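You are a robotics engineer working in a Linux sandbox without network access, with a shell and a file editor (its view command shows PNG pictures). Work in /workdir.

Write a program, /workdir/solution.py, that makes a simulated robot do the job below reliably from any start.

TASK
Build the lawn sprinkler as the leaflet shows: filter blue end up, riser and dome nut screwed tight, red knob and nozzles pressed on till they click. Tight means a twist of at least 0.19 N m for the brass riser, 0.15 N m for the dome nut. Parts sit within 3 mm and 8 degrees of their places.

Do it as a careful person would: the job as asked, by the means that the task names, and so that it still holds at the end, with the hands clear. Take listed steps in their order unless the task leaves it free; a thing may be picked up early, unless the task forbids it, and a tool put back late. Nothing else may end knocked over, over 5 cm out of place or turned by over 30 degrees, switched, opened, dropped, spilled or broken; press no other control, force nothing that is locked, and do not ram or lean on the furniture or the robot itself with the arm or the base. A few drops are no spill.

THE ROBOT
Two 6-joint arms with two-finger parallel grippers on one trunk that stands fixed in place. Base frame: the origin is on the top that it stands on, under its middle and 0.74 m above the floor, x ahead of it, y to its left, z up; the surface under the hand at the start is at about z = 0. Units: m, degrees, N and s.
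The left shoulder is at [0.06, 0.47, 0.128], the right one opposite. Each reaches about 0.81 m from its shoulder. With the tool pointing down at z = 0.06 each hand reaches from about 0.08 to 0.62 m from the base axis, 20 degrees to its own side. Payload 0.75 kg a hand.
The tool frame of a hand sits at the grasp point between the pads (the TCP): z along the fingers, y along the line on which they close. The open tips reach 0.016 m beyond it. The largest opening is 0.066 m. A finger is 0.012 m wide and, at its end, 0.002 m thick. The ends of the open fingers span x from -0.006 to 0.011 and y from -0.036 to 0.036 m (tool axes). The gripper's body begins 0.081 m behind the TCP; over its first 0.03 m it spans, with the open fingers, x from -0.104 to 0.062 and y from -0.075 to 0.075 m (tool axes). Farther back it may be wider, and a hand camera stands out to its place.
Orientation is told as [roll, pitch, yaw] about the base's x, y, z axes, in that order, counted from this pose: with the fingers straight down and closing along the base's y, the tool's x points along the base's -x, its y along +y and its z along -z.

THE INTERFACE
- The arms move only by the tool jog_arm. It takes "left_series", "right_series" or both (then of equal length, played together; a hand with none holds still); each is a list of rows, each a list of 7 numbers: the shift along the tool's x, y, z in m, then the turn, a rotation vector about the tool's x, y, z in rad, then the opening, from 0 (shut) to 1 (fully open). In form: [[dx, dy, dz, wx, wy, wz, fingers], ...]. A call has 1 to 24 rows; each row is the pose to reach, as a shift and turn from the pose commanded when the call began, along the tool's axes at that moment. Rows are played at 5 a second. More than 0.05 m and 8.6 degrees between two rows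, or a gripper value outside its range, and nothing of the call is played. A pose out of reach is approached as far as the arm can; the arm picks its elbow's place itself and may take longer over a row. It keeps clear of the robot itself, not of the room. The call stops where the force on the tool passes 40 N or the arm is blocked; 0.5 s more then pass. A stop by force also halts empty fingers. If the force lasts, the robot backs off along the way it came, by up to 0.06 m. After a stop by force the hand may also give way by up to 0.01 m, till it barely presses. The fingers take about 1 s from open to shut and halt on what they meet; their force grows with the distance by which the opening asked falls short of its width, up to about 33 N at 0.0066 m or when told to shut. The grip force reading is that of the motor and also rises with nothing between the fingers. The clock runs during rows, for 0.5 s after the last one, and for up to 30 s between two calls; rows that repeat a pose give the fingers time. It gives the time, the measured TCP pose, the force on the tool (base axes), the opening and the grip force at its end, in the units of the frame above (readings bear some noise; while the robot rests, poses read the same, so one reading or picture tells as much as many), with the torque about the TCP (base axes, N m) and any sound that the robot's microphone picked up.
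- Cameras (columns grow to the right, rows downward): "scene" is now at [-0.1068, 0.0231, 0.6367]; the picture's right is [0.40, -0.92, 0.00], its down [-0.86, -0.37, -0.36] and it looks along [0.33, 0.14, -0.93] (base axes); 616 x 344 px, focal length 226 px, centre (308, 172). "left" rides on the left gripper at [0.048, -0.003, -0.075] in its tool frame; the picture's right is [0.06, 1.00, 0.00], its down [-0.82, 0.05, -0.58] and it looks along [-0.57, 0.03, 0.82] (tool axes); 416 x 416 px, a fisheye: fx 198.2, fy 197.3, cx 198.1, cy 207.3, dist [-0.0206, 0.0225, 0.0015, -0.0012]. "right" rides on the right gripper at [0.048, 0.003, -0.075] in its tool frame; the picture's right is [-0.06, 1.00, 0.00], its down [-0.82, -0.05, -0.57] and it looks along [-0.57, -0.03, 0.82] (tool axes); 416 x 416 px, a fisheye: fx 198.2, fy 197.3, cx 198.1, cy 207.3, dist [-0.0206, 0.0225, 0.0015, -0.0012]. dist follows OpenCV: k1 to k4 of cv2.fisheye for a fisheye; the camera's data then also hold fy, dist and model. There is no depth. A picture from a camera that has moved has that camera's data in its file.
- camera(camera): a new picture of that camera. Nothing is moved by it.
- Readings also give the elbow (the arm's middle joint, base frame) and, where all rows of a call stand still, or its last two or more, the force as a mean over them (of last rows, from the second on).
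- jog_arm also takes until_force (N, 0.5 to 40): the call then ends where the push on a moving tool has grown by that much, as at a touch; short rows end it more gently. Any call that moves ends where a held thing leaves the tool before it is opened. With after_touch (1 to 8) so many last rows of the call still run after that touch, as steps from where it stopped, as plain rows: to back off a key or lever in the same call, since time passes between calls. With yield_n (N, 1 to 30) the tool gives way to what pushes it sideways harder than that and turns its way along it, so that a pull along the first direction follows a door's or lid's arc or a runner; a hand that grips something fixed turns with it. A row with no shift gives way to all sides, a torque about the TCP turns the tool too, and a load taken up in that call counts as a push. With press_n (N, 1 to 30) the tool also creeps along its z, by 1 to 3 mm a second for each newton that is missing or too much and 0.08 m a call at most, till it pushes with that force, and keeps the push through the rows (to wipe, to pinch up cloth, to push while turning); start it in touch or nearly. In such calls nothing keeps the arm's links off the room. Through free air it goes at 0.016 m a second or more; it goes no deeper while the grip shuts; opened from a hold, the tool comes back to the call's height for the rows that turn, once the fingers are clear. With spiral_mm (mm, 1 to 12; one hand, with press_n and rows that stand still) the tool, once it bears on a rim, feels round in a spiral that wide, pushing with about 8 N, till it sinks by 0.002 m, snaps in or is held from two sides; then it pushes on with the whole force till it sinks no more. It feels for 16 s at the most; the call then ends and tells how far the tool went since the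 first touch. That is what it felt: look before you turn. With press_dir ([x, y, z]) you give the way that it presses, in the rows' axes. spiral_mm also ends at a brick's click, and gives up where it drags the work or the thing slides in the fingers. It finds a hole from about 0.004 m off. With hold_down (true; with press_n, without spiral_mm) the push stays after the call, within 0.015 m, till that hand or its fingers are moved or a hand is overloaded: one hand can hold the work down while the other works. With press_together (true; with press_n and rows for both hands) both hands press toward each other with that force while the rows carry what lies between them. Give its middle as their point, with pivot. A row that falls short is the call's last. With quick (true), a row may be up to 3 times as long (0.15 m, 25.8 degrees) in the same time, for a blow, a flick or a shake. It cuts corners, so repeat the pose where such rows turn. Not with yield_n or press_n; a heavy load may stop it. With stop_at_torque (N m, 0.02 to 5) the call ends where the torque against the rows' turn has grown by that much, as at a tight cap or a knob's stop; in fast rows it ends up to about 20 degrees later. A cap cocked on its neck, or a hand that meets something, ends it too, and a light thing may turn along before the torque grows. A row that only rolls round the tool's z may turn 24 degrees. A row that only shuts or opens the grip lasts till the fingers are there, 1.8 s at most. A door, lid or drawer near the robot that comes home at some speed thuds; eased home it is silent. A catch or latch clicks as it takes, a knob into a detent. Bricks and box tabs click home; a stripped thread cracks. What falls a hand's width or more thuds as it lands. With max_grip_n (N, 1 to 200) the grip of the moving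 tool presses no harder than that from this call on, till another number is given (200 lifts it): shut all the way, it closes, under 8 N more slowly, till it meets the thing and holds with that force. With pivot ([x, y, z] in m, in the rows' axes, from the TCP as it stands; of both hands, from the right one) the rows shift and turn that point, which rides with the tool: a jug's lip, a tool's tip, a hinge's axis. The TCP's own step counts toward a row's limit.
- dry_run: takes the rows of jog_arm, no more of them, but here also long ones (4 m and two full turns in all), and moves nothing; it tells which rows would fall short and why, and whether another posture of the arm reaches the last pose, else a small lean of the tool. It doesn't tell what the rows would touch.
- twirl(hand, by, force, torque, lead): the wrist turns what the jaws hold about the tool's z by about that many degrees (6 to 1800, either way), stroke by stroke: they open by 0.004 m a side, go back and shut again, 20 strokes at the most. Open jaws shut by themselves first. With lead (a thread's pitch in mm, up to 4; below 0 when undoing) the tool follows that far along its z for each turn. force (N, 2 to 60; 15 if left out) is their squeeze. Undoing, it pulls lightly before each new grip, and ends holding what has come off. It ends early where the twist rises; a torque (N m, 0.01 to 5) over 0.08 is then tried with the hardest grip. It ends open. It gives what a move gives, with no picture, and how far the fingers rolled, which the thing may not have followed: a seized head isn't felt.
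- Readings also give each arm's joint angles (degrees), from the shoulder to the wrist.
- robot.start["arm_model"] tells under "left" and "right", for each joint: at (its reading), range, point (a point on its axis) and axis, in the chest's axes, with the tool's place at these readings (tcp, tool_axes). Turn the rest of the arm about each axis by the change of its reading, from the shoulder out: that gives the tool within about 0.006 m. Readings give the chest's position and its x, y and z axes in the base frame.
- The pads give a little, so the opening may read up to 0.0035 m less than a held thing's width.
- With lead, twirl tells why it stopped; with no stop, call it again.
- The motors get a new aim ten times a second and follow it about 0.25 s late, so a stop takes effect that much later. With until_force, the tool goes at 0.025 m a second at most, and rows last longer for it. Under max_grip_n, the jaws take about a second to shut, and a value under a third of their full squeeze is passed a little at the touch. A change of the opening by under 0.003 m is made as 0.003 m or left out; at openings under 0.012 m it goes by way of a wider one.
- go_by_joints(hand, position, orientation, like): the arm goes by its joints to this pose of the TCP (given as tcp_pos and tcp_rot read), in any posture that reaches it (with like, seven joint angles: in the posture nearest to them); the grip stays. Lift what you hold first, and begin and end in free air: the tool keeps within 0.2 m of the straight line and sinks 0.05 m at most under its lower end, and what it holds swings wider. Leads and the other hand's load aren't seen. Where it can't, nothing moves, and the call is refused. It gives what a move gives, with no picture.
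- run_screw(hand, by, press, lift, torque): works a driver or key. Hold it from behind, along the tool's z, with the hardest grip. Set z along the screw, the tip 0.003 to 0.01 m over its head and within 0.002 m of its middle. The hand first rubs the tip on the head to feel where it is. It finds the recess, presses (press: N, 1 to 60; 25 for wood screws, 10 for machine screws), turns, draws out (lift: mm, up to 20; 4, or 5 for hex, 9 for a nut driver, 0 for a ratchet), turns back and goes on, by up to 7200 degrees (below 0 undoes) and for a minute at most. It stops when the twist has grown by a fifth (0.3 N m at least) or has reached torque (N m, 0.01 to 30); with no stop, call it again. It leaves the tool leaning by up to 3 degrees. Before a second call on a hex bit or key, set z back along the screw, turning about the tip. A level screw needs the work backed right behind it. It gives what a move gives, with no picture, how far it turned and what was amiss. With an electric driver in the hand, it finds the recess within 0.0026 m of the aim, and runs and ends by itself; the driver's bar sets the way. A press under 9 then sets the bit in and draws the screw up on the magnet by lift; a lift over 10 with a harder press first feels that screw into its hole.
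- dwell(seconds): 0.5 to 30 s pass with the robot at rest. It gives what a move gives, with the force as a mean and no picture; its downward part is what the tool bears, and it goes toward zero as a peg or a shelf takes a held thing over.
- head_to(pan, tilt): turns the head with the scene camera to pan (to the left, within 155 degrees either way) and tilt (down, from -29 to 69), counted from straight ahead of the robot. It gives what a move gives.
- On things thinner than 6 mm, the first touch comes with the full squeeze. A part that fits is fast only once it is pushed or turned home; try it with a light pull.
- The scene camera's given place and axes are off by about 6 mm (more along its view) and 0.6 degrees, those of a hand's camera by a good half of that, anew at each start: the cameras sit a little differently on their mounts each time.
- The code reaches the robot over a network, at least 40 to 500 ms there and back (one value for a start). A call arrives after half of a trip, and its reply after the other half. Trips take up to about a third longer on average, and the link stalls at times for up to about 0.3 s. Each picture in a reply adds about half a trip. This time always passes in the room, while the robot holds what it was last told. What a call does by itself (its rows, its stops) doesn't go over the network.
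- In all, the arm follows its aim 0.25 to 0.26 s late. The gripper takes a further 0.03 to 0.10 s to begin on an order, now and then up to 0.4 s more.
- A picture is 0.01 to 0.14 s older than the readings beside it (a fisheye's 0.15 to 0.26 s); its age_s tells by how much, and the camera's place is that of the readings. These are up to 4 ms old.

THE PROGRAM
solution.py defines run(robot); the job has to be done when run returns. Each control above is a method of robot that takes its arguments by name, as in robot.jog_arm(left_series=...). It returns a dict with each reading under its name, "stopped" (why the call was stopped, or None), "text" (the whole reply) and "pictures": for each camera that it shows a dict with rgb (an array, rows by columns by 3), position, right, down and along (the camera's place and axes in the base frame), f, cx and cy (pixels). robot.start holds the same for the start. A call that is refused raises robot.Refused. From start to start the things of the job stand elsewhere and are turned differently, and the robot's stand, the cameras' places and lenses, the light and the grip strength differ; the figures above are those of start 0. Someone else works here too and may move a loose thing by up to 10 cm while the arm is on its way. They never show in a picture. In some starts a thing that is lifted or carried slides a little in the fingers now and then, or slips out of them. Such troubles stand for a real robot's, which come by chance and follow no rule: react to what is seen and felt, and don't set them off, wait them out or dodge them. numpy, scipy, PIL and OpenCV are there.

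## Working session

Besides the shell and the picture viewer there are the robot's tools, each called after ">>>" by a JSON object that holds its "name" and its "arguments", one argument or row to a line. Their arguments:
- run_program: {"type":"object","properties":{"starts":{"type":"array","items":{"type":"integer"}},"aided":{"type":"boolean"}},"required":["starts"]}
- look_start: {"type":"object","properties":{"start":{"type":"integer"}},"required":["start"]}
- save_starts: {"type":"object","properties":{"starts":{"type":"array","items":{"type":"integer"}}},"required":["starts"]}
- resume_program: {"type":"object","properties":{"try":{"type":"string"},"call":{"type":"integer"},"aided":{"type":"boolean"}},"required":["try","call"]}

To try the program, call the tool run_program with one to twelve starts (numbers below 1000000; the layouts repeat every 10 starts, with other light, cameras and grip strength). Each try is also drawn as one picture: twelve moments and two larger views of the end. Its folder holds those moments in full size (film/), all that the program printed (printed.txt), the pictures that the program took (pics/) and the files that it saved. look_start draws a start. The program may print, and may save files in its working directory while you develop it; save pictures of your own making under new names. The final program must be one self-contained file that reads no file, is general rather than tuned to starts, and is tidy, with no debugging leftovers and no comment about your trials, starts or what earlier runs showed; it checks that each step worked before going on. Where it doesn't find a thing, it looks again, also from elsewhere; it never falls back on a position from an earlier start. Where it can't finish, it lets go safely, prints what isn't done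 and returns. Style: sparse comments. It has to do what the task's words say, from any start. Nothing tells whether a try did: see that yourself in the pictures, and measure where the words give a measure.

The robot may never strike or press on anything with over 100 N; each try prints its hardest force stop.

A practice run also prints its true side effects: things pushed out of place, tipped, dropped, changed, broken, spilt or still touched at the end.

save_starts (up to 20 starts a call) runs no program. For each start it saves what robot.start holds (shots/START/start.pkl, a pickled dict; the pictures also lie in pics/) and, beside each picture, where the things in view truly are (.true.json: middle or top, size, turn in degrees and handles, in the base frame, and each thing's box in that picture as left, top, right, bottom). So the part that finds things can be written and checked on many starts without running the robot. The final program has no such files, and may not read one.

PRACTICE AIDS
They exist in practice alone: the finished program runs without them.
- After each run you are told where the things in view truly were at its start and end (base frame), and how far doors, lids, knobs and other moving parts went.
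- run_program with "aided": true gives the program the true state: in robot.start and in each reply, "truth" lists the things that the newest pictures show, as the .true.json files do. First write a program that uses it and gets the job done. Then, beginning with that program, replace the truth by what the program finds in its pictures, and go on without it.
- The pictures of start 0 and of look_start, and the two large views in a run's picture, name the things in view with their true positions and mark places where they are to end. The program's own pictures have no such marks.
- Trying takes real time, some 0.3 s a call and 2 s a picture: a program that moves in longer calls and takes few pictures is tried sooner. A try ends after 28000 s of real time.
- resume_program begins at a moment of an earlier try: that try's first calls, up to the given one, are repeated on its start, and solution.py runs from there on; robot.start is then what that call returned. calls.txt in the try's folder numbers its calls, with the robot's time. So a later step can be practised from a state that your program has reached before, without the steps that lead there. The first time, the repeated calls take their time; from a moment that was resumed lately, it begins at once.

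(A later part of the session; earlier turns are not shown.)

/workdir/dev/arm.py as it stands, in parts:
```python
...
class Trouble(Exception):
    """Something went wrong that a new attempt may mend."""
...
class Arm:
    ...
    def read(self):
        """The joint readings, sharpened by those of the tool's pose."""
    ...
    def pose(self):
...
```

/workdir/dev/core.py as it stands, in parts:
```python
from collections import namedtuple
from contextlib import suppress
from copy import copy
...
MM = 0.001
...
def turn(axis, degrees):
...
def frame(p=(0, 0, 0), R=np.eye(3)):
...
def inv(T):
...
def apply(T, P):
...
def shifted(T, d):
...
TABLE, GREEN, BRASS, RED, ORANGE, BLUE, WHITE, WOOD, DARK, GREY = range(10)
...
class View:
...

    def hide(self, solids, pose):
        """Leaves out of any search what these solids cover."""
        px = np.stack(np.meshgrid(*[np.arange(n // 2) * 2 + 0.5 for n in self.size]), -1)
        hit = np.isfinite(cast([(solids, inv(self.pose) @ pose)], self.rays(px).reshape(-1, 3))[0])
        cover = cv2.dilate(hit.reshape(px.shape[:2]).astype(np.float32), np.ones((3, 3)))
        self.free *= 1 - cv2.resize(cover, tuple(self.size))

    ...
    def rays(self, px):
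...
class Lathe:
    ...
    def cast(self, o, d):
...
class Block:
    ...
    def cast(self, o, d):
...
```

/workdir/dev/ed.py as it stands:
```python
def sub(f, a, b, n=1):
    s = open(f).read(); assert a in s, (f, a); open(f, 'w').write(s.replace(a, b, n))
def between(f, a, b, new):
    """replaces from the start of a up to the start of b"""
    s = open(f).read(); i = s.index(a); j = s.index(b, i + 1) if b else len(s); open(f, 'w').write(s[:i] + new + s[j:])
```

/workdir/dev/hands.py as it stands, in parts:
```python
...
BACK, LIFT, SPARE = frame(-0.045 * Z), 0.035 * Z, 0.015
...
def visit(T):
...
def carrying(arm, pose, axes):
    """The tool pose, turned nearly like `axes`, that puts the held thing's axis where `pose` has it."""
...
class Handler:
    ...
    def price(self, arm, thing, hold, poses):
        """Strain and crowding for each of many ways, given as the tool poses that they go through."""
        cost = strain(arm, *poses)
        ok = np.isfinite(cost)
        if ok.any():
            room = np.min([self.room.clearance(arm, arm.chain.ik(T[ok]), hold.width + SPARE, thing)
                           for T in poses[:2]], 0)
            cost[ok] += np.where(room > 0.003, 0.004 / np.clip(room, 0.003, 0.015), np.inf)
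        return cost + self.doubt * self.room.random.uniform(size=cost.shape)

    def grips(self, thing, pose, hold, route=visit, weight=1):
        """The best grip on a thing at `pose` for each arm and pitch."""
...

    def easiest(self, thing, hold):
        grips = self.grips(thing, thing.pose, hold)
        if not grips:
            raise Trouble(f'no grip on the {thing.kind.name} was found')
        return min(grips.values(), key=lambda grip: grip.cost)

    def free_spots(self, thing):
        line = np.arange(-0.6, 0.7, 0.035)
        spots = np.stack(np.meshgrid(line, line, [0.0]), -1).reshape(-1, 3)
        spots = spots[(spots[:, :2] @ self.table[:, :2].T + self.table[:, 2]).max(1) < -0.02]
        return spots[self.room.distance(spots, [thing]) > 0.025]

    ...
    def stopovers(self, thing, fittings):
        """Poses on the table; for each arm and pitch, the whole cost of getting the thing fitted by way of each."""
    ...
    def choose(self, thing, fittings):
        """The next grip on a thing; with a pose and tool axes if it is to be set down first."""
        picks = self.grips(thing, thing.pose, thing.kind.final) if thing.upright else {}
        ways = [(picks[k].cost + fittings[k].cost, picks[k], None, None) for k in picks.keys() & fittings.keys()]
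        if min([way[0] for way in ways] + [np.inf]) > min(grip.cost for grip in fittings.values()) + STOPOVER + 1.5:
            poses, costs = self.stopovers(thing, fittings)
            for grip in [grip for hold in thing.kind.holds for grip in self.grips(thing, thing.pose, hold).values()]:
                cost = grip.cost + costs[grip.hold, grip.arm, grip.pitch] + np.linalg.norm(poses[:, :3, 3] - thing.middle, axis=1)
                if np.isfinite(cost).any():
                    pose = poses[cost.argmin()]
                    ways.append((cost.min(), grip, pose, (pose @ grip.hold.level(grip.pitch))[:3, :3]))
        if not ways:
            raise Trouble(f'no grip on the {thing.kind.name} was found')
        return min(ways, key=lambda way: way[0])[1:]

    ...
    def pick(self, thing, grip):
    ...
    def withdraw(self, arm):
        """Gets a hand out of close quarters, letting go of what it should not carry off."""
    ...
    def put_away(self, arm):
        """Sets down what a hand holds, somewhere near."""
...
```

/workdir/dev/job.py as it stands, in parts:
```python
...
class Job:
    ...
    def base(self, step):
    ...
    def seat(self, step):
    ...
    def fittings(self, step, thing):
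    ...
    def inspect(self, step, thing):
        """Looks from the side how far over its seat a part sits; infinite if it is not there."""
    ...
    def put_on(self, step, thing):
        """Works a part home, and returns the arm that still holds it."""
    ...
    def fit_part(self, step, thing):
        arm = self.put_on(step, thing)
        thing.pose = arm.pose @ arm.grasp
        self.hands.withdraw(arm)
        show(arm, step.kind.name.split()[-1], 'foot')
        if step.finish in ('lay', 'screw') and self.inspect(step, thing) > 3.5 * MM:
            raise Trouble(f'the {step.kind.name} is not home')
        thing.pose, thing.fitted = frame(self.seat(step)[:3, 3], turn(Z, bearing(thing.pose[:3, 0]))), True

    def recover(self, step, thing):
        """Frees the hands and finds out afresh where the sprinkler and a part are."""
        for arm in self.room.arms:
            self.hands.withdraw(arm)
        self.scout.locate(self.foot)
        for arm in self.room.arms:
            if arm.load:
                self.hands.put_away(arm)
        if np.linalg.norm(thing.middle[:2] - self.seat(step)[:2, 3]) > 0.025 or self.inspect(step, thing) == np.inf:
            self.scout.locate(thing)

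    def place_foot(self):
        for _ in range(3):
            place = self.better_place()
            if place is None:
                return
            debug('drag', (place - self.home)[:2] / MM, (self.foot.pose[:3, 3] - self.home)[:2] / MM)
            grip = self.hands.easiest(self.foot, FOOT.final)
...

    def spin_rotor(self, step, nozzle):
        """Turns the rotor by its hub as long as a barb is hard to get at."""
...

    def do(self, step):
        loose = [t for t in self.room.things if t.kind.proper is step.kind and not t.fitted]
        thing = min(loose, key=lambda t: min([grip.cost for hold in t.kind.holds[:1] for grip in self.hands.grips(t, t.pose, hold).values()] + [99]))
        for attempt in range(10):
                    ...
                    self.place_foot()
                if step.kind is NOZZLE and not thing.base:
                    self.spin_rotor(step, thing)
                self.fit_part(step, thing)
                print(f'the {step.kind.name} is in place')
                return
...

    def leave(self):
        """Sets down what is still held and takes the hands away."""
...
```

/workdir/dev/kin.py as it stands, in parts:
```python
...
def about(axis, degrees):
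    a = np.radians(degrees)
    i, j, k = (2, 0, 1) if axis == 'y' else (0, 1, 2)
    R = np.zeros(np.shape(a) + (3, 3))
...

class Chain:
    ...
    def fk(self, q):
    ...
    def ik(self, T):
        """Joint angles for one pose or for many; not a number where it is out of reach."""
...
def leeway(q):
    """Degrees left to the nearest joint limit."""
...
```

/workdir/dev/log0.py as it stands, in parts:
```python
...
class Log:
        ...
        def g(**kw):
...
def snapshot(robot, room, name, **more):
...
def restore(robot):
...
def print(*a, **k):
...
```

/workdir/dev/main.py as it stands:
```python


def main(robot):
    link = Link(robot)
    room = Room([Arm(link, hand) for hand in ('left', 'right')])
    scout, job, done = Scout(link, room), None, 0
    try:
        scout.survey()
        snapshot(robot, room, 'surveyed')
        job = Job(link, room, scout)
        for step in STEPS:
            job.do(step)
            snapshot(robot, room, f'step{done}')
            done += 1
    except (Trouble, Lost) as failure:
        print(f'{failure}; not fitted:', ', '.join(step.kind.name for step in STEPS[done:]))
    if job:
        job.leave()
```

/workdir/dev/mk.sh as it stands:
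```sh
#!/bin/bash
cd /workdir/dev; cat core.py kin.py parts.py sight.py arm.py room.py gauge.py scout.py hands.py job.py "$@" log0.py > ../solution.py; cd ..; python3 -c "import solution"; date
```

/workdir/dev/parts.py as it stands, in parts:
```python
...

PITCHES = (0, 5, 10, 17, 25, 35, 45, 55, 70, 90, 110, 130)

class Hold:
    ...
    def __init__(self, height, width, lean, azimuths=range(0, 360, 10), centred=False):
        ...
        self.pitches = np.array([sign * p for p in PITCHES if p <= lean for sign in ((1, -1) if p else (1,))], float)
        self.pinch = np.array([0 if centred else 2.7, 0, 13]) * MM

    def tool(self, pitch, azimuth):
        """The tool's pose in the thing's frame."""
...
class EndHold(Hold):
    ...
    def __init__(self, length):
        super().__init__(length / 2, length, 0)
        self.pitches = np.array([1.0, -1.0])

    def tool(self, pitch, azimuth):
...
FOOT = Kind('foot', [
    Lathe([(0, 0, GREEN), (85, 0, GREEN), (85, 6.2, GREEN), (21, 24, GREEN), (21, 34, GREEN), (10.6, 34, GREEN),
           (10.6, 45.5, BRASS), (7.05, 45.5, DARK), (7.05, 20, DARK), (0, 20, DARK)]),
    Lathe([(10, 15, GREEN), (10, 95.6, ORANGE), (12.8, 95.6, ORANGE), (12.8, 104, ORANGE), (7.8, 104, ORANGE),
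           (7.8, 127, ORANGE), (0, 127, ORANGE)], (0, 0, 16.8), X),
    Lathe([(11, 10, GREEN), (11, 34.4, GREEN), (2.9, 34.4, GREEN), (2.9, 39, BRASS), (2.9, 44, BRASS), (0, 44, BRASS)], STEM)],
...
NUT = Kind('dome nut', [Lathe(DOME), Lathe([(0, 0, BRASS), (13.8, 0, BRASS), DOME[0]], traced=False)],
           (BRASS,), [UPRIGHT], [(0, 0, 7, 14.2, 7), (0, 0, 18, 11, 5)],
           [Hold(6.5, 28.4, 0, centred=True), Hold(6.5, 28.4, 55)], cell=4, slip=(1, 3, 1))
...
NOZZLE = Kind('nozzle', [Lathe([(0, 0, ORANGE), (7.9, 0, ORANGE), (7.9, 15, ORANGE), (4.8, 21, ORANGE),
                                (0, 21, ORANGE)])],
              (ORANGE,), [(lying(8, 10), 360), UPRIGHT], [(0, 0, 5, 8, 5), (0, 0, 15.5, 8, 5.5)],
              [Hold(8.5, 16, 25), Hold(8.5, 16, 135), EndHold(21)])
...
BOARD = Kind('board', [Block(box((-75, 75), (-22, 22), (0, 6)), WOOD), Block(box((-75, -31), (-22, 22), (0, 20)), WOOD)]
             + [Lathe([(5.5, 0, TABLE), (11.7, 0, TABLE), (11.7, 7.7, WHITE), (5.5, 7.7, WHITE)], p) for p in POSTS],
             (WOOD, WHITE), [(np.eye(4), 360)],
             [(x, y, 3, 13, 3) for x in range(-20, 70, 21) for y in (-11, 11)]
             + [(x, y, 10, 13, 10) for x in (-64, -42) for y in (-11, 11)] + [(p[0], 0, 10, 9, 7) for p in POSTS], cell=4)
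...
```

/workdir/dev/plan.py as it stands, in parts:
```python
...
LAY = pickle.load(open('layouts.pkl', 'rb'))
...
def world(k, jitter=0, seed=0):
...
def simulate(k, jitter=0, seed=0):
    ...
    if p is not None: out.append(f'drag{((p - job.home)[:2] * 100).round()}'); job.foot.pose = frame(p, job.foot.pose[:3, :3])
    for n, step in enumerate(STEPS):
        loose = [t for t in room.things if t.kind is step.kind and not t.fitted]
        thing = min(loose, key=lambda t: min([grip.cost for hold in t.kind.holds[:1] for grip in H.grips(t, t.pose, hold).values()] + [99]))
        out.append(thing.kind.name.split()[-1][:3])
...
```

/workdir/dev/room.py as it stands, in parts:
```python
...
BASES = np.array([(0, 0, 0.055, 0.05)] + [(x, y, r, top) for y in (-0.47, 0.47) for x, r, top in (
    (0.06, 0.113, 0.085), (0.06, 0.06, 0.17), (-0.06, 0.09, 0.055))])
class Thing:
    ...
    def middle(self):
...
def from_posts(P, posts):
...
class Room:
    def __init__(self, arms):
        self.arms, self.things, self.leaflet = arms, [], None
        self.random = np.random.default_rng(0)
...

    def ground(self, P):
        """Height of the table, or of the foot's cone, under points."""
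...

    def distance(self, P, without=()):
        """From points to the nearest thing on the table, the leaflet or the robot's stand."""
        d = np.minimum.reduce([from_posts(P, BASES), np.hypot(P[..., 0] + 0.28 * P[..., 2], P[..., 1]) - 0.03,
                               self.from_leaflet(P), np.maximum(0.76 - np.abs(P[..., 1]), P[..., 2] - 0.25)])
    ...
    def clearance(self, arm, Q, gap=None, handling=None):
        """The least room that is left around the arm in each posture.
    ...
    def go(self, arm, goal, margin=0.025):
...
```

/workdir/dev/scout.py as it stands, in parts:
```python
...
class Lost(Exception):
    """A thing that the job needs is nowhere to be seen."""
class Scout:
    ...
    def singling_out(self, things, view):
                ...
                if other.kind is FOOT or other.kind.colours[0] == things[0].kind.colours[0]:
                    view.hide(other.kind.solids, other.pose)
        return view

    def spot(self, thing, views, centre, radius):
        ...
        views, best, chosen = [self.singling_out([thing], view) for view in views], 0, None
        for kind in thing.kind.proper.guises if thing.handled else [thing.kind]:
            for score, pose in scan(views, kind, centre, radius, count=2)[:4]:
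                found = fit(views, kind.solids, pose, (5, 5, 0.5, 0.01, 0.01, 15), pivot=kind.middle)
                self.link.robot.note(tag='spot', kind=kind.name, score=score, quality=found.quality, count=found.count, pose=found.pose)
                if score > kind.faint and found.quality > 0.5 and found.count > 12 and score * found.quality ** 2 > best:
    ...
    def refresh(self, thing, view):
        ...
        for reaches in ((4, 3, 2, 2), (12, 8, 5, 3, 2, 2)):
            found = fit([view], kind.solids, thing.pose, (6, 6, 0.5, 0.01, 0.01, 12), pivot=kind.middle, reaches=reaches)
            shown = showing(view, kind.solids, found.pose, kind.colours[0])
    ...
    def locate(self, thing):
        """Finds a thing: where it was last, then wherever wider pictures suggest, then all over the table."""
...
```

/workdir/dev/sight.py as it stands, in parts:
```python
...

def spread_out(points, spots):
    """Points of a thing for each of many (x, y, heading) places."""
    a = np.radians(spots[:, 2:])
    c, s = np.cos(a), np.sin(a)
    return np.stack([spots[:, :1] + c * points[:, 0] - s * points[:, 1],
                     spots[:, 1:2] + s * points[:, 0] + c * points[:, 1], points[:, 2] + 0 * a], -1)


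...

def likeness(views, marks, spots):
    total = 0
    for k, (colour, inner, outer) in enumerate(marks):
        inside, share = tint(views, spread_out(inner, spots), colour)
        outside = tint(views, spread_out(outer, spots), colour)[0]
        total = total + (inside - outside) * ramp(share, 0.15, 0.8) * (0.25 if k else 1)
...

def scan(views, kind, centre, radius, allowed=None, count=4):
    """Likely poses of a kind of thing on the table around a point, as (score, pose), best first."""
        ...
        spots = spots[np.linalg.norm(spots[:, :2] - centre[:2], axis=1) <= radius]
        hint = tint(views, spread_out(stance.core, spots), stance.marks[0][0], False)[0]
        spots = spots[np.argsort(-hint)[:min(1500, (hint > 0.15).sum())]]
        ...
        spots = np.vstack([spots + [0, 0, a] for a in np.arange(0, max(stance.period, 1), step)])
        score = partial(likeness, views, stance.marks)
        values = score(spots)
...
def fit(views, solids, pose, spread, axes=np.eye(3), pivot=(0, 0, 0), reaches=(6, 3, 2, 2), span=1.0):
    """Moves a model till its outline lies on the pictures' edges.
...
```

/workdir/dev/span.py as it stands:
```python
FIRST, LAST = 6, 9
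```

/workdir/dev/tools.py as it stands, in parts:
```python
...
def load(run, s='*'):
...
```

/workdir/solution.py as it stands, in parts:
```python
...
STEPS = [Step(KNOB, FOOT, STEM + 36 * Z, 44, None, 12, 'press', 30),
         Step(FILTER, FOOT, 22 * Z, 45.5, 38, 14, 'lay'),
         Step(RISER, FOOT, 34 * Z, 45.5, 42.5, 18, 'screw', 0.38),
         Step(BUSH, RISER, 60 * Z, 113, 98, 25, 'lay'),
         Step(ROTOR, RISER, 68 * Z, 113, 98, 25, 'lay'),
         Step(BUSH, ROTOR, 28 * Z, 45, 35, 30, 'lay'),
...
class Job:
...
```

View /tmp/a.png

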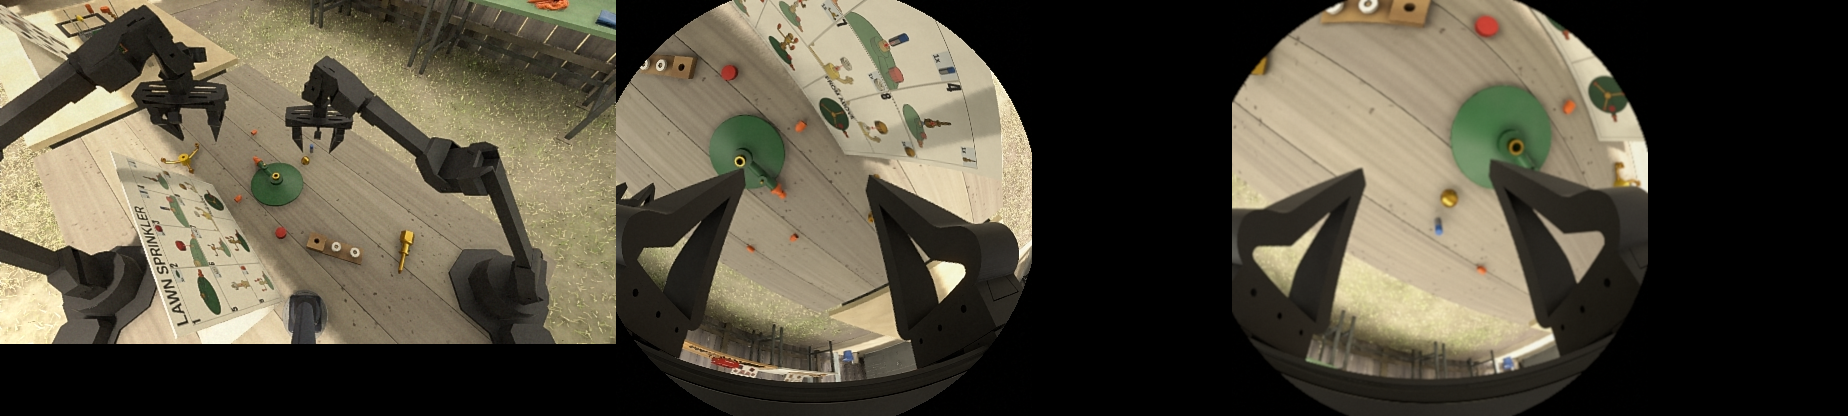

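```bash
cd /workdir/dev; export PYTHONPATH=$PYTHONPATH:.; python3 - <<'E'
from ed import *
sub('parts.py', "PITCHES = (0, 5, 10, 17, 25, 35, 45, 55, 70, 90, 110, 130)", "PITCHES = (0, 5, 10, 17, 25, 35, 40, 45, 55, 70, 90, 110, 130, 140)")
s = open('parts.py').read().replace(', 135)', ', 140)').replace(', 135, ', ', 140, '); open('parts.py', 'w').write(s)
E
cat > /tmp/d.py <<'E'
from plan import *
for k, where in ((5, (7.5, 1)), (5, (9.9, 34.5)), (6, (3.7, 16.5)), (6, (-1.9, 21.1)), (6, (9.3, -2.2))):
    link, room = world(k); thing = min(room.things, key=lambda t: np.linalg.norm(t.middle[:2] * 100 - where))
    room.things = [t for t in room.things if t.kind in (FOOT, NOZZLE, BOARD)]; H = Handler(link, room, None)
    print(k, where, [(type(h).__name__[0], g.arm.hand[0], g.pitch, g.azimuth, round(g.cost, 1)) for h in NOZZLE.holds for g in H.grips(thing, thing.pose, h).values()])
    hold = NOZZLE.holds[1]; arm = room.arms[0]
    for p in (1., -1.):
        az = np.arange(0, 360, 5.); T = thing.pose @ hold.tool(p + 0 * az, az); Q = arm.chain.ik(np.stack(visit(T))); free = leeway(Q).min(0)
        for j in np.flatnonzero((free > 0) & (T[:, 2, 2] < -0.4)):
            print('    ', p, az[j], free[j].round(1), [(room.clearance(arm, Q[i, j], g, thing)[0] * 1000).round() for i in (0, 1) for g in (0.036, 0.03)], np.abs(Q[:, j] - Q[0, j]).max().round(), end=';')
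    print()
E
python3 /tmp/d.py | sed 's/np.float64//g; s/  */ /g' | cut -c1-900
```

```text
5 (7.5, 1) []
 1.0 305.0 1.2 [(-3.0), (-1.0), (28.0), (30.0)] 6.0; 1.0 310.0 3.1 [(-4.0), (-2.0), (30.0), (32.0)] 6.0; 1.0 315.0 5.0 [(-5.0), (-3.0), (26.0), (29.0)] 6.0; 1.0 320.0 6.6 [(-7.0), (-4.0), (22.0), (25.0)] 5.0; 1.0 325.0 8.1 [(-8.0), (-5.0), (18.0), (21.0)] 5.0; 1.0 330.0 9.4 [(-9.0), (-6.0), (8.0), (8.0)] 5.0; 1.0 335.0 10.6 [(-16.0), (-16.0), (-6.0), (-6.0)] 5.0; -1.0 125.0 1.2 [(-3.0), (-1.0), (28.0), (30.0)] 6.0; -1.0 130.0 3.1 [(-4.0), (-2.0), (30.0), (32.0)] 6.0; -1.0 135.0 5.0 [(-5.0), (-3.0), (26.0), (29.0)] 6.0; -1.0 140.0 6.6 [(-7.0), (-4.0), (22.0), (25.0)] 5.0; -1.0 145.0 8.1 [(-8.0), (-5.0), (18.0), (21.0)] 5.0; -1.0 150.0 9.4 [(-9.0), (-6.0), (8.0), (8.0)] 5.0; -1.0 155.0 10.6 [(-16.0), (-16.0), (-6.0), (-6.0)] 5.0;
5 (9.9, 34.5) []
 1.0 205.0 4.2 [(-16.0), (-16.0), (3.0), (3.0)] 9.0; 1.0 210.0 4.2 [(-9.0), (-6.0), (14.0), (16.0)] 9.0; 1.0 215.0 4.1 [(-8.0), (-5.0), (18.0), (21.0)] 9.0; 1.0 220.0 3.9 [(-7.0), (-4.0), (22.0), (25.0)] 9.0; 1.0 225.0 3.8 [(-5.0), (-3.0), (26.0), (29.0)] 9.0; 1.0 230.0 3.6 [(-4.0), (-2.0), (29.0), (31.0)] 9.0; 1.0 235.0 3.5 [(-3.0), (-1.0), (25.0), (27.0)] 10.0; 1.0 240.0 3.2 [(-2.0), (0.0), (21.0), (23.0)] 10.0; 1.0 245.0 2.9 [(-6.0), (-3.0), (16.0), (18.0)] 11.0; 1.0 250.0 2.6 [(-12.0), (-9.0), (9.0), (11.0)] 11.0; 1.0 255.0 2.2 [(-18.0), (-15.0), (3.0), (5.0)] 12.0; 1.0 260.0 1.7 [(-24.0), (-21.0), (-3.0), (-1.0)] 13.0; 1.0 265.0 1.0 [(-29.0), (-26.0), (-9.0), (-6.0)] 13.0; 1.0 270.0 0.2 [(-33.0), (-32.0), (-14.0), (-11.0)] 14.0; -1.0 25.0 4.2 [(-16.0), (-16.0), (3.0), (3.0)] 9.0; -1.0 30.0 4.2 [(-9.0), (-6.0), (14.0), (16.0)] 9.0; -1.0 35.0 4.1 [(-8.0), (-5.0), (18.0), (21.0)] 9.0; 
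6 (3.7, 16.5) [('H', 'l', (-35.0), (180.0), (3.9)), ('H', 'l', (-40.0), (180.0), (3.6)), ('H', 'l', (45.0), (0.0), (3.5)), ('H', 'l', (-45.0), (190.0), (3.4))]
 1.0 325.0 0.4 [(-28.0), (-28.0), (-7.0), (-4.0)] 8.0; 1.0 330.0 1.3 [(-29.0), (-29.0), (-16.0), (-13.0)] 9.0; 1.0 335.0 1.9 [(-29.0), (-29.0), (-18.0), (-17.0)] 9.0; -1.0 145.0 0.4 [(-28.0), (-28.0), (-7.0), (-4.0)] 8.0; -1.0 150.0 1.3 [(-29.0), (-29.0), (-16.0), (-13.0)] 9.0; -1.0 155.0 1.9 [(-29.0), (-29.0), (-18.0), (-17.0)] 9.0;
6 (-1.9, 21.1) []
 1.0 205.0 9.8 [(-16.0), (-16.0), (-5.0), (-5.0)] 9.0; 1.0 210.0 8.0 [(-9.0), (-6.0), (9.0), (9.0)] 9.0; 1.0 215.0 5.8 [(-8.0), (-5.0), (18.0), (21.0)] 9.0; 1.0 220.0 3.2 [(-7.0), (-4.0), (22.0), (25.0)] 9.0; 1.0 225.0 0.4 [(-5.0), (-3.0), (26.0), (29.0)] 8.0; -1.0 25.0 9.8 [(-16.0), (-16.0), (-5.0), (-5.0)] 9.0; -1.0 30.0 8.0 [(-9.0), (-6.0), (9.0), (9.0)] 9.0; -1.0 35.0 5.8 [(-8.0), (-5.0), (18.0), (21.0)] 9.0; -1.0 40.0 3.2 [(-7.0), (-4.0), (22.0), (25.0)] 9.0; -1.0 45.0 0.4 [(-5.0), (-3.0), (26.0), (29.0)] 8.0;
6 (9.3, -2.2) [('H', 'l', (-35.0), (180.0), (3.3)), ('H', 'l', (-40.0), (180.0), (3.0)), ('H', 'l', (-45.0), (180.0), (2.8))]
```

```bash
cd /workdir/dev; export PYTHONPATH=$PYTHONPATH:.; python3 - <<'E'
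from ed import *
sub('kin.py', "i, j, k = (2, 0, 1) if axis == 'y' else (0, 1, 2)", "i, j, k = {'x': (1, 2, 0), 'y': (2, 0, 1), 'z': (0, 1, 2)}[axis]")
E
(python3 plan.py 0 2 3 4 5 > /tmp/p1 2>&1 &  python3 plan.py 6 7 8 9 1 > /tmp/p2 2>&1; wait); cat /tmp/p1 /tmp/p2 | sed -E 's/^([0-9] [0-9]+s).* nut [^|]*\|/\1/'
```

```text
0 22s noz L1 >ly L-45 > L-5 =0.7 | noz L-90 >ly L-45 > L-10 =0.9 | noz L45 > L-17 =1.2 |
2 36s noz L-45 > L-5 =0.7 | noz L1 >ly L-45 > L-5 =0.8 | noz L-110 >ly R-45 > R-5 =0.8 |
3 41s noz L1 >ly L45 > L-17 =0.8 | noz L55 > L0 =0.6 | noz L1 >ly L45 > L-10 =0.7 |
4 48s noz R55 > L-10 =0.7 | noz L1 >ly L-45 > L0 =0.6 | noz L-45 > L-5 =0.6 |
5 31s noz L-1 >ly L45 > L0 =0.6 | noz L-1 >ly L-45 > L-5 =0.7 | noz L-1 >ly L45 > L-10 =0.9 |
6 20s noz NOGRIP[ 3.7 16.5] | noz NOGRIP[-1.9 21.1] | noz R1 >ly R45 > L-17 =1.0 |
7 14s noz L-1 >ly L45 > R-10 =0.7 | noz L-45 > R-10 =0.8 | noz L-1 >ly R-45 > R-5 =0.7 |
8 25s noz L90 >ly L-45 > L0 =0.6 | noz L-1 >ly L45 > L-5 =0.6 | noz L-45 > L-5 =0.7 |
9 34s noz L-1 >ly L-45 > L-5 =0.6 | noz L130 >ly L-45 > L0 =0.6 | noz NOGRIP[66.3  7.6] |
1 32s noz L110 >ly L-45 > L-5 =0.6 | noz L-1 >ly L-45 > L0 =0.6 | noz R55 > L-5 =0.7 |
```

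```bash
cd /workdir/dev; export PYTHONPATH=$PYTHONPATH:.; python3 - <<'E'
from ed import *
sub('parts.py', "        self.pinch = np.array([0 if centred else 2.7, 0, 13]) * MM\n", "        self.pinch, self.risk = np.array([0 if centred else 2.7, 0, 13]) * MM, 0.0\n")
sub('parts.py', "        self.pitches = np.array([1.0, -1.0])\n", "        self.pitches, self.risk = np.array([1.0, -1.0]), 1.5\n")
sub('hands.py', "return cost + self.doubt *", "return cost + hold.risk + self.doubt *")
E
cat > /tmp/d.py <<'E'
from plan import *
print([(t['name'].split()[-1], [int(c * 1000) for c in t['centre'][:2]], t['yaw']) for t in LAY[6]])
link, room = world(6); job = Job(link, room, None); H = job.hands
for step in STEPS[:7]:
    t = next(t for t in room.things if t.kind is step.kind and not t.fitted); t.pose, t.fitted, t.base = job.seat(step), True, job.base(step)
for where in ((3.7, 16.5), (-1.9, 21.1)):
    thing = min(room.things, key=lambda t: np.linalg.norm(t.middle[:2] * 100 - where))
    print([(type(h).__name__[0], g.arm.hand[0], int(g.pitch), int(g.azimuth), round(g.cost, 1)) for h in NOZZLE.holds for g in H.grips(thing, thing.pose, h).values()])
    f = job.fittings(STEPS[7], thing); print(len(f), len(H.free_spots(thing)))
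    poses, costs = H.stopovers(thing, f); print({(type(h).__name__[0], a.hand[0], int(p)): round(float(c.min()), 1) for (h, a, p), c in costs.items() if a.hand == 'left' and (abs(p) in (35, 40, 45) or abs(p) == 1)})
    hold = NOZZLE.holds[1]; arm = room.arms[0]; p = 1.
    az = np.arange(0, 360, 5.); T = thing.pose @ hold.tool(p + 0 * az, az); Q = arm.chain.ik(np.stack(visit(T))); free = leeway(Q).min(0)
    for j in np.flatnonzero((free > 0) & (T[:, 2, 2] < -0.4)):
        print('    ', p, az[j], free[j].round(1), [int(room.clearance(arm, Q[i, j], g, thing)[0] * 1000) for i in (0, 1) for g in (0.036, 0.03)], end=';')
E
python3 /tmp/d.py | sed 's/np.float64//g; s/  */ /g' | cut -c1-900
```

```text
[('foot', [191, 141], -138.0), ('filter', [287, 236], 124.0), ('bush', [398, 469], -112.0), ('bush', [380, 423], -112.0), ('rotor', [28, -174], 146.0), ('riser', [141, 334], -4.0), ('nozzle', [37, 165], -126.0), ('nozzle', [-19, 211], 99.0), ('nozzle', [93, -22], -139.0), ('nut', [191, 420], -55.0), ('knob', [442, 353], 166.0), ('board', [379, 421], -112.0), ('leaflet', [525, 70], -151.0)]
[]
9 94
{('H', 'l', 35): 7.1, ('H', 'l', -35): 7.0, ('H', 'l', 40): 7.3, ('H', 'l', -40): 7.3, ('H', 'l', 45): 7.6, ('H', 'l', -45): 7.5, ('E', 'l', 1): 14.0, ('E', 'l', -1): 14.1}
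 1.0 55.0 0.3 [-22, -22, -22, -22]; 1.0 60.0 1.1 [-31, -31, -20, -20]; 1.0 65.0 1.7 [-44, -44, -25, -25];[]
9 91
{('H', 'l', 35): 7.1, ('H', 'l', -35): 7.0, ('H', 'l', 40): 7.3, ('H', 'l', -40): 7.3, ('H', 'l', 45): 7.6, ('H', 'l', -45): 7.5, ('E', 'l', 1): 14.0, ('E', 'l', -1): 14.1}
 1.0 295.0 3.8 [-19, -19, -14, -14]; 1.0 300.0 7.8 [-19, -19, -16, -16]; 1.0 305.0 5.6 [-14, -14, -12, -12]; 1.0 310.0 3.0 [-1, -1, 0, 0]; 1.0 315.0 0.0 [6, 6, 16, 16];
```

```bash
cd /workdir/dev; export PYTHONPATH=$PYTHONPATH:.; python3 - <<'E'
from ed import *
sub('room.py', "self.arms, self.things, self.leaflet = arms, [], None", "self.arms, self.things, self.leaflet, self.posts = arms, [], None, BASES")
sub('room.py', "d = np.minimum.reduce([from_posts(P, BASES),", "d = np.minimum.reduce([from_posts(P, self.posts),")
sub('room.py', "    def ground(self, P):", '''    @contextmanager
    def as_if_built(self):
        """Counts the space that the finished sprinkler will fill as taken."""
        x, y = self.things[0].pose[:2, 3]
        self.posts = np.vstack([BASES, (x, y, 0.076, 0.155), (x, y, 0.016, 0.165)])
        try:
            yield
        finally:
            self.posts = BASES

    def ground(self, P):''')
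sub('core.py', "from contextlib import suppress", "from contextlib import contextmanager, suppress")
between('hands.py', "    def easiest(", "    def free_spots(", '''    def all_grips(self, thing, holds=None):
        return [grip for hold in holds or thing.kind.holds for grip in self.grips(thing, thing.pose, hold).values()]

    def easiest(self, thing, *holds):
        grips = self.all_grips(thing, holds)
        if not grips:
            raise Trouble(f'no grip on the {thing.kind.name} was found')
        return min(grips, key=lambda grip: grip.cost)

''')
sub('hands.py', "for grip in [grip for hold in thing.kind.holds for grip in self.grips(thing, thing.pose, hold).values()]:", "for grip in self.all_grips(thing):")
sub('job.py', "    def spin_rotor(", '''    def make_room(self):
        """Moves the parts that would be hemmed in by the time that their turn comes."""
        for thing in [t for t in self.room.things if t.kind.proper in (NUT, NOZZLE)]:
            for attempt in range(4):
                with self.room.as_if_built():
                    if self.hands.all_grips(thing) and not attempt:
                        break
                try:
                    if attempt:
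                        self.recover(STEPS[0], thing)
                    grip = self.hands.easiest(thing)
                    self.hands.pick(thing, grip)
                    with self.room.as_if_built():
                        self.hands.put_away(grip.arm)
                    break
                except Trouble as trouble:
                    print(trouble)

    def spin_rotor(''')
sub('job.py', "min([grip.cost for hold in t.kind.holds[:1] for grip in self.hands.grips(t, t.pose, hold).values()] + [99]))", "min([grip.cost for grip in self.hands.all_grips(t)] + [99]))")
sub('plan.py', "    for n, step in enumerate(STEPS):\n", """    for thing in [t for t in room.things if t.kind in (NUT, NOZZLE)]:
        with room.as_if_built(): ok = H.all_grips(thing)
        if ok: continue
        try: g = H.easiest(thing)
        except Trouble: out.append(f'NOEARLY{(thing.middle[:2] * 100).round(1)}'); continue
        a = g.arm; T = thing.pose @ g.hold.tool(g.pitch, g.azimuth); a.gap = g.hold.width + SPARE; a.opening = 0
        go(a, T @ BACK); a.load, a.held, a.grasp, a.q = thing, g, inv(T) @ thing.pose, a.chain.ik(shifted(T, LIFT)); a.__class__.pose = property(lambda s: s.chain.fk(s.q))
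        def put(arm, pose, axes):
            T = carrying(arm, pose, axes); go(arm, shifted(T, LIFT)); thing.pose = T @ arm.grasp; arm.load = None; arm.q = arm.chain.ik(T @ BACK); out.append(f'early {a.hand[0]}{g.pitch:.0f}({g.cost:.0f})>{(thing.middle[:2] * 100).round()}' + 'up' * thing.upright)
        H.set_down = put
        with room.as_if_built(): H.put_away(a)
    for n, step in enumerate(STEPS):
""")
sub('plan.py', "for hold in t.kind.holds[:1] for grip in H.grips(t, t.pose, hold).values()]", "for grip in H.all_grips(t)]")
E
(python3 plan.py 0 2 3 4 5 > /tmp/p1 2>&1 &  python3 plan.py 6 7 8 9 1 > /tmp/p2 2>&1; wait); cat /tmp/p1 /tmp/p2 | sed -E 's/ kno .* nut [^|]*\|/ .../'
```

```text
0 20s drag[4. 0.] ... noz L-90 >ly L-45 > L-5 =0.7 | noz L-90 >ly L-45 > L-10 =0.9 | noz L45 > L-17 =1.2 |
2 32s ... noz L-45 > L-5 =0.7 | noz L-90 >ly L-45 > L-5 =0.8 | noz L-110 >ly R-45 > R-5 =0.8 |
3 36s drag[-3.  3.] ... noz L-90 >ly L-45 > L-17 =0.8 | noz L55 > L0 =0.6 | noz L-110 >ly L45 > L-10 =0.7 |
4 41s ... noz R55 > L-10 =0.7 | noz L-110 >ly L-45 > L0 =0.6 | noz L-45 > L-5 =0.6 |
5 23s early l1(4)>[24. 21.] ... noz L-45 > L0 =0.6 | noz L90 >ly L45 > L-5 =0.7 | noz L-1(3) >ly L45 > L-10 =0.9 |
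6 17s early l-45(3)>[28. 31.]up early l1(5)>[24. 38.] ... noz L-5 =0.6 | noz L55 > L-10 =0.8 | noz R1(4) >ly R45 > L-17 =1.0 |
7 13s ... noz L90 >ly L45 > R-10 =0.7 | noz L-45 > R-10 =0.8 | noz L110 >ly R-45 > R-5 =0.7 |
8 23s ... noz L90 >ly L-45 > L0 =0.6 | noz L-90 >ly L45 > L-5 =0.6 | noz L-45 > L-5 =0.7 |
9 26s early l90(1)>[38. 24.] NOEARLY[66.3  7.6] ... noz L45 > L-5 =0.6 | noz L130 >ly L-45 > L0 =0.6 | noz NOGRIP[66.3  7.6] |
1 27s ... noz L110 >ly L-45 > L-5 =0.6 | noz L90 >ly L-45 > L0 =0.6 | noz R55 > L-5 =0.7 |
```

```bash
cd /workdir/dev; export PYTHONPATH=$PYTHONPATH:.; python3 - <<'E'
from tools import *
for run, s in [(32, s) for s in (10, 11, 13, 17, 18)]:
    L = load(run, s)
    for i, (n, kw, r) in enumerate(L):
        st = r.get('stopped') if n != 'note' else None
        if st and 'sank' not in st and 'torque' not in st and 'twist' not in st:
            h = 'left' if 'left_series' in kw else 'right'
            print(s, i, st[:90], np.round(r[h + '_tcp_pos'], 2), r[h + '_finger_gap'])
E
```

```text
18 2257 stopped in row 2 (left hand): the force on the tool passed its limit at 53 N (the readings [0.24 0.3  0.02] 0.0118
18 2275 stopped in row 2 (left hand): the force on the tool passed its limit at 43 N (the readings [0.28 0.27 0.02] 0.0115
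18 2296 stopped in row 2 (left hand): the force on the tool passed its limit at 46 N (the readings [0.24 0.27 0.02] 0.0115
18 2313 stopped in row 2 (left hand): the force on the tool passed its limit at 40 N (the readings [0.28 0.27 0.02] 0.0115
18 2328 stopped in row 2 (left hand): the force on the tool passed its limit at 42 N (the readings [0.24 0.26 0.02] 0.0115
```

```bash
cd /workdir/dev; export PYTHONPATH=$PYTHONPATH:.; python3 - <<'E'
from ed import *
# ---- things on the cone
sub('core.py', '''    def hide(self, solids, pose):
        """Leaves out of any search what these solids cover."""''', '''    def hide(self, solids, pose, but=None):
        """Leaves out of any search what these solids cover, but for their faces of one colour."""''')
sub('core.py', """        hit = np.isfinite(cast([(solids, inv(self.pose) @ pose)], self.rays(px).reshape(-1, 3))[0])
""", """        depth, colour, _ = cast([(solids, inv(self.pose) @ pose)], self.rays(px).reshape(-1, 3))
        hit = np.isfinite(depth) & (colour != but)
""")
sub('scout.py', "view.hide(other.kind.solids, other.pose)\n        return view", "view.hide(other.kind.solids, other.pose, GREEN if things[0].handled else None)\n        return view")
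sub('sight.py', '''def spread_out(points, spots):
    """Points of a thing for each of many (x, y, heading) places."""''', '''def spread_out(points, spots, ground=None):
    """Points of a thing for each of many (x, y, heading) places."""''')
sub('sight.py', """    return np.stack([spots[:, :1] + c * points[:, 0] - s * points[:, 1],
                     spots[:, 1:2] + s * points[:, 0] + c * points[:, 1], points[:, 2] + 0 * a], -1)
""", """    P = np.stack([spots[:, :1] + c * points[:, 0] - s * points[:, 1],
                  spots[:, 1:2] + s * points[:, 0] + c * points[:, 1], points[:, 2] + 0 * a], -1)
    return P + ground(P.mean(1))[:, None, None] * Z if ground else P
""")
sub('sight.py', "def likeness(views, marks, spots):", "def likeness(views, marks, spots, ground=None):")
sub('sight.py', "spread_out(inner, spots), colour)", "spread_out(inner, spots, ground), colour)")
sub('sight.py', "spread_out(outer, spots), colour)", "spread_out(outer, spots, ground), colour)")
sub('sight.py', "def scan(views, kind, centre, radius, allowed=None, count=4):", "def scan(views, kind, centre, radius, allowed=None, count=4, ground=None):")
sub('sight.py', "spread_out(stance.core, spots)", "spread_out(stance.core, spots, ground)")
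sub('sight.py', "partial(likeness, views, stance.marks)", "partial(likeness, views, stance.marks, ground=ground)")
sub('room.py', "    def distance(self, P, without=()):", '''    def slope(self, thing, pose):
        """The turn of the ground under a loose thing."""
        out = (apply(pose, thing.kind.middle) - self.things[0].pose[:3, 3]) * [1, 1, 0]
        on_cone = thing.handled and not thing.base and np.linalg.norm(out) < 0.085
        return turn(np.cross(Z, out), 15.5 * on_cone)

    def distance(self, P, without=()):''')
sub('scout.py', """            for score, pose in scan(views, kind, centre, radius, count=2)[:4]:
                found = fit(views, kind.solids, pose, (5, 5, 0.5, 0.01, 0.01, 15), pivot=kind.middle)
""", """            for score, pose in scan(views, kind, centre, radius, count=2, ground=ground)[:4]:
                under, slope = apply(pose, kind.middle) * [1, 1, 0], self.room.slope(thing, pose)
                if ground:
                    pose = frame(under + ground(under) * Z, slope) @ shifted(pose, -under)
                found = fit(views, kind.solids, pose, (5, 5, 0.5, 0.01, 0.01, 15), slope, kind.middle)
""")
sub('scout.py', "        for kind in thing.kind.proper.guises if", "        ground = self.room.ground if thing.handled else None\n        for kind in thing.kind.proper.guises if")
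sub('scout.py', "(6, 6, 0.5, 0.01, 0.01, 12), pivot=kind.middle, reaches=reaches)", "(6, 6, 0.5, 0.01, 0.01, 12), self.room.slope(thing, thing.pose),\n                        kind.middle, reaches)")
# ---- job: one loop for all attempts
between('job.py', '    def recover(', '    def place_foot(', '''    def recover(self, thing, step):
        """Frees the hands and finds out afresh where the sprinkler and a part are."""
        for arm in self.room.arms:
            self.hands.withdraw(arm)
        self.scout.locate(self.foot)
        for arm in self.room.arms:
            if arm.load:
                self.hands.put_away(arm)
        near = step and np.linalg.norm(thing.middle[:2] - self.seat(step)[:2, 3]) < 0.025
        if thing is not self.foot and not (near and self.inspect(step, thing) < np.inf):
            self.scout.locate(thing)

    def persist(self, action, thing, step=None, attempts=4):
        """Tries an action till it works, and tells whether it did."""
        for attempt in range(attempts):
            self.hands.doubt = 0.4 * max(0, attempt - 1)
            try:
                if attempt:
                    self.recover(thing, step)
                action()
                return True
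            except Trouble as trouble:
                print(trouble)
        return False

''')
between('job.py', '    def make_room(', '    def spin_rotor(', '''    def bring_out(self, thing):
        """Moves a part that would be hemmed in by the time that its turn comes."""
        with self.room.as_if_built():
            if self.hands.all_grips(thing):
                return
        grip = self.hands.easiest(thing)
        self.hands.pick(thing, grip)
        with self.room.as_if_built():
            self.hands.put_away(grip.arm)

''')
between('job.py', '    def do(self, step):', '    def leave(', '''    def prepare(self):
        self.persist(self.place_foot, self.foot)
        for thing in self.room.things:
            if thing.kind in (NUT, NOZZLE):
                self.persist(partial(self.bring_out, thing), thing)

    def do(self, step):
        loose = [t for t in self.room.things if t.kind.proper is step.kind and not t.fitted]
        thing = min(loose, key=lambda t: min([grip.cost for grip in self.hands.all_grips(t)] + [99]))
        if not self.persist(partial(self.fit_part, step, thing), thing, step, 12):
            raise Lost(f'the {step.kind.name} could not be fitted')
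        print(f'the {step.kind.name} is in place')

''')
sub('job.py', "        arm = self.put_on(step, thing)\n", "        if step.kind is NOZZLE and not thing.base:\n            self.spin_rotor(step, thing)\n        arm = self.put_on(step, thing)\n")
sub('main.py', "        for step in STEPS:\n", "        job.prepare()\n        for step in STEPS:\n")
E
grep -n "part_of\|upright" job.py hands.py scout.py room.py | head -20; echo "FIRST, LAST = 7, 9" > span.py; cat > e11.py <<'E'
def main(robot):
    link, room, scout, more = restore(robot)
    job = Job(link, room, scout)
    for k, step in enumerate(STEPS):
        if FIRST <= k <= LAST:
            job.do(step)
            snapshot(robot, room, f'step{k}')
E
./mk.sh state.py span.py e11.py
```

```text
job.py:243:        if thing.part_of(self.foot):
hands.py:84:        poses = np.stack([places @ rest for rest in kind.stops[:1 if thing.upright else None]])
hands.py:103:        picks = self.grips(thing, thing.pose, thing.kind.final) if thing.upright else {}
hands.py:226:                           align(thing.pose[:3, 2], pose[:3, 2]) @ thing.pose[:3, :3] if thing.upright else pose[:3, :3])
hands.py:227:        if thing.upright:
room.py:30:    def upright(self):
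room.py:33:    def part_of(self, other):
room.py:34:        return self is other or (self.base is not None and self.base.part_of(other))
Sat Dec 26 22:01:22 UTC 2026
```

>>> {"name": "resume_program", "arguments": {
  "try": "032_start17",
  "call": 657,
  "aided": true
}}

```text
start 17: the program crashed; ended at 3621 s after 1734 calls; force stops 0; side effects: sp jet0 is still touched; picture: runs/036_start17/film.png
truly, at the start (base frame, m): sprinkler foot middle [0.302, -0.095, 0.023], turned 24.0 degrees; water filter middle [0.163, -0.352, 0.018], turned 169.0 degrees; nylon bush middle [0.219, -0.385, 0.018], turned 84.0 degrees; nylon bush middle [0.225, -0.335, 0.018], turned 84.0 degrees; sprinkler rotor middle [0.068, 0.188, 0.016], turned 74.0 degrees; brass riser middle [0.076, -0.098, 0.013], turned 77.0 degrees; spray nozzle middle [0.219, 0.138, 0.008], turned -140.0 degrees; spray nozzle middle [0.127, 0.073, 0.008], turned 66.0 degrees; spray nozzle middle [0.203, 0.298, 0.008], turned 24.0 degrees; dome nut middle [0.252, -0.472, 0.012], turned 35.0 degrees; flow knob middle [0.299, -0.384, 0.008], turned 164.0 degrees; parts board middle [0.225, -0.333, 0.01], turned 84.0 degrees
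truly, at the end (base frame, m): sprinkler foot middle [0.299, -0.098, 0.023], turned 24.0 degrees; nylon bush middle [0.28, -0.107, 0.134], turned 36.0 degrees; nylon bush middle [0.28, -0.106, 0.098], turned 8.0 degrees; sprinkler rotor middle [0.269, -0.12, 0.118], turned 143.0 degrees; brass riser middle [0.28, -0.106, 0.091], turned -53.0 degrees; spray nozzle middle [0.251, -0.145, 0.161], turned 109.0 degrees; spray nozzle middle [0.127, 0.073, 0.008], turned 66.0 degrees; spray nozzle middle [0.253, -0.044, 0.137], turned 39.0 degrees; dome nut middle [0.28, -0.106, 0.151], turned -105.0 degrees; flow knob middle [0.337, -0.081, 0.044], turned 164.0 degrees; parts board middle [0.225, -0.334, 0.01], turned 84.0 degrees; leaflet middle [-0.157, -0.066, 0.133], turned 90.0 degrees
Traceback (most recent call last):
  File "solution.py", line 2113, in run
    try: main(robot)
         ~~~~^^^^^^^
  File "solution.py", line 2092, in main
    job.do(step)
    ~~~~~~^^^^^^
  File "solution.py", line 2073, in do
    raise Lost(f'the {step.kind.name} could not be fitted')
<run_path>.Lost: the nozzle could not be fitted
```

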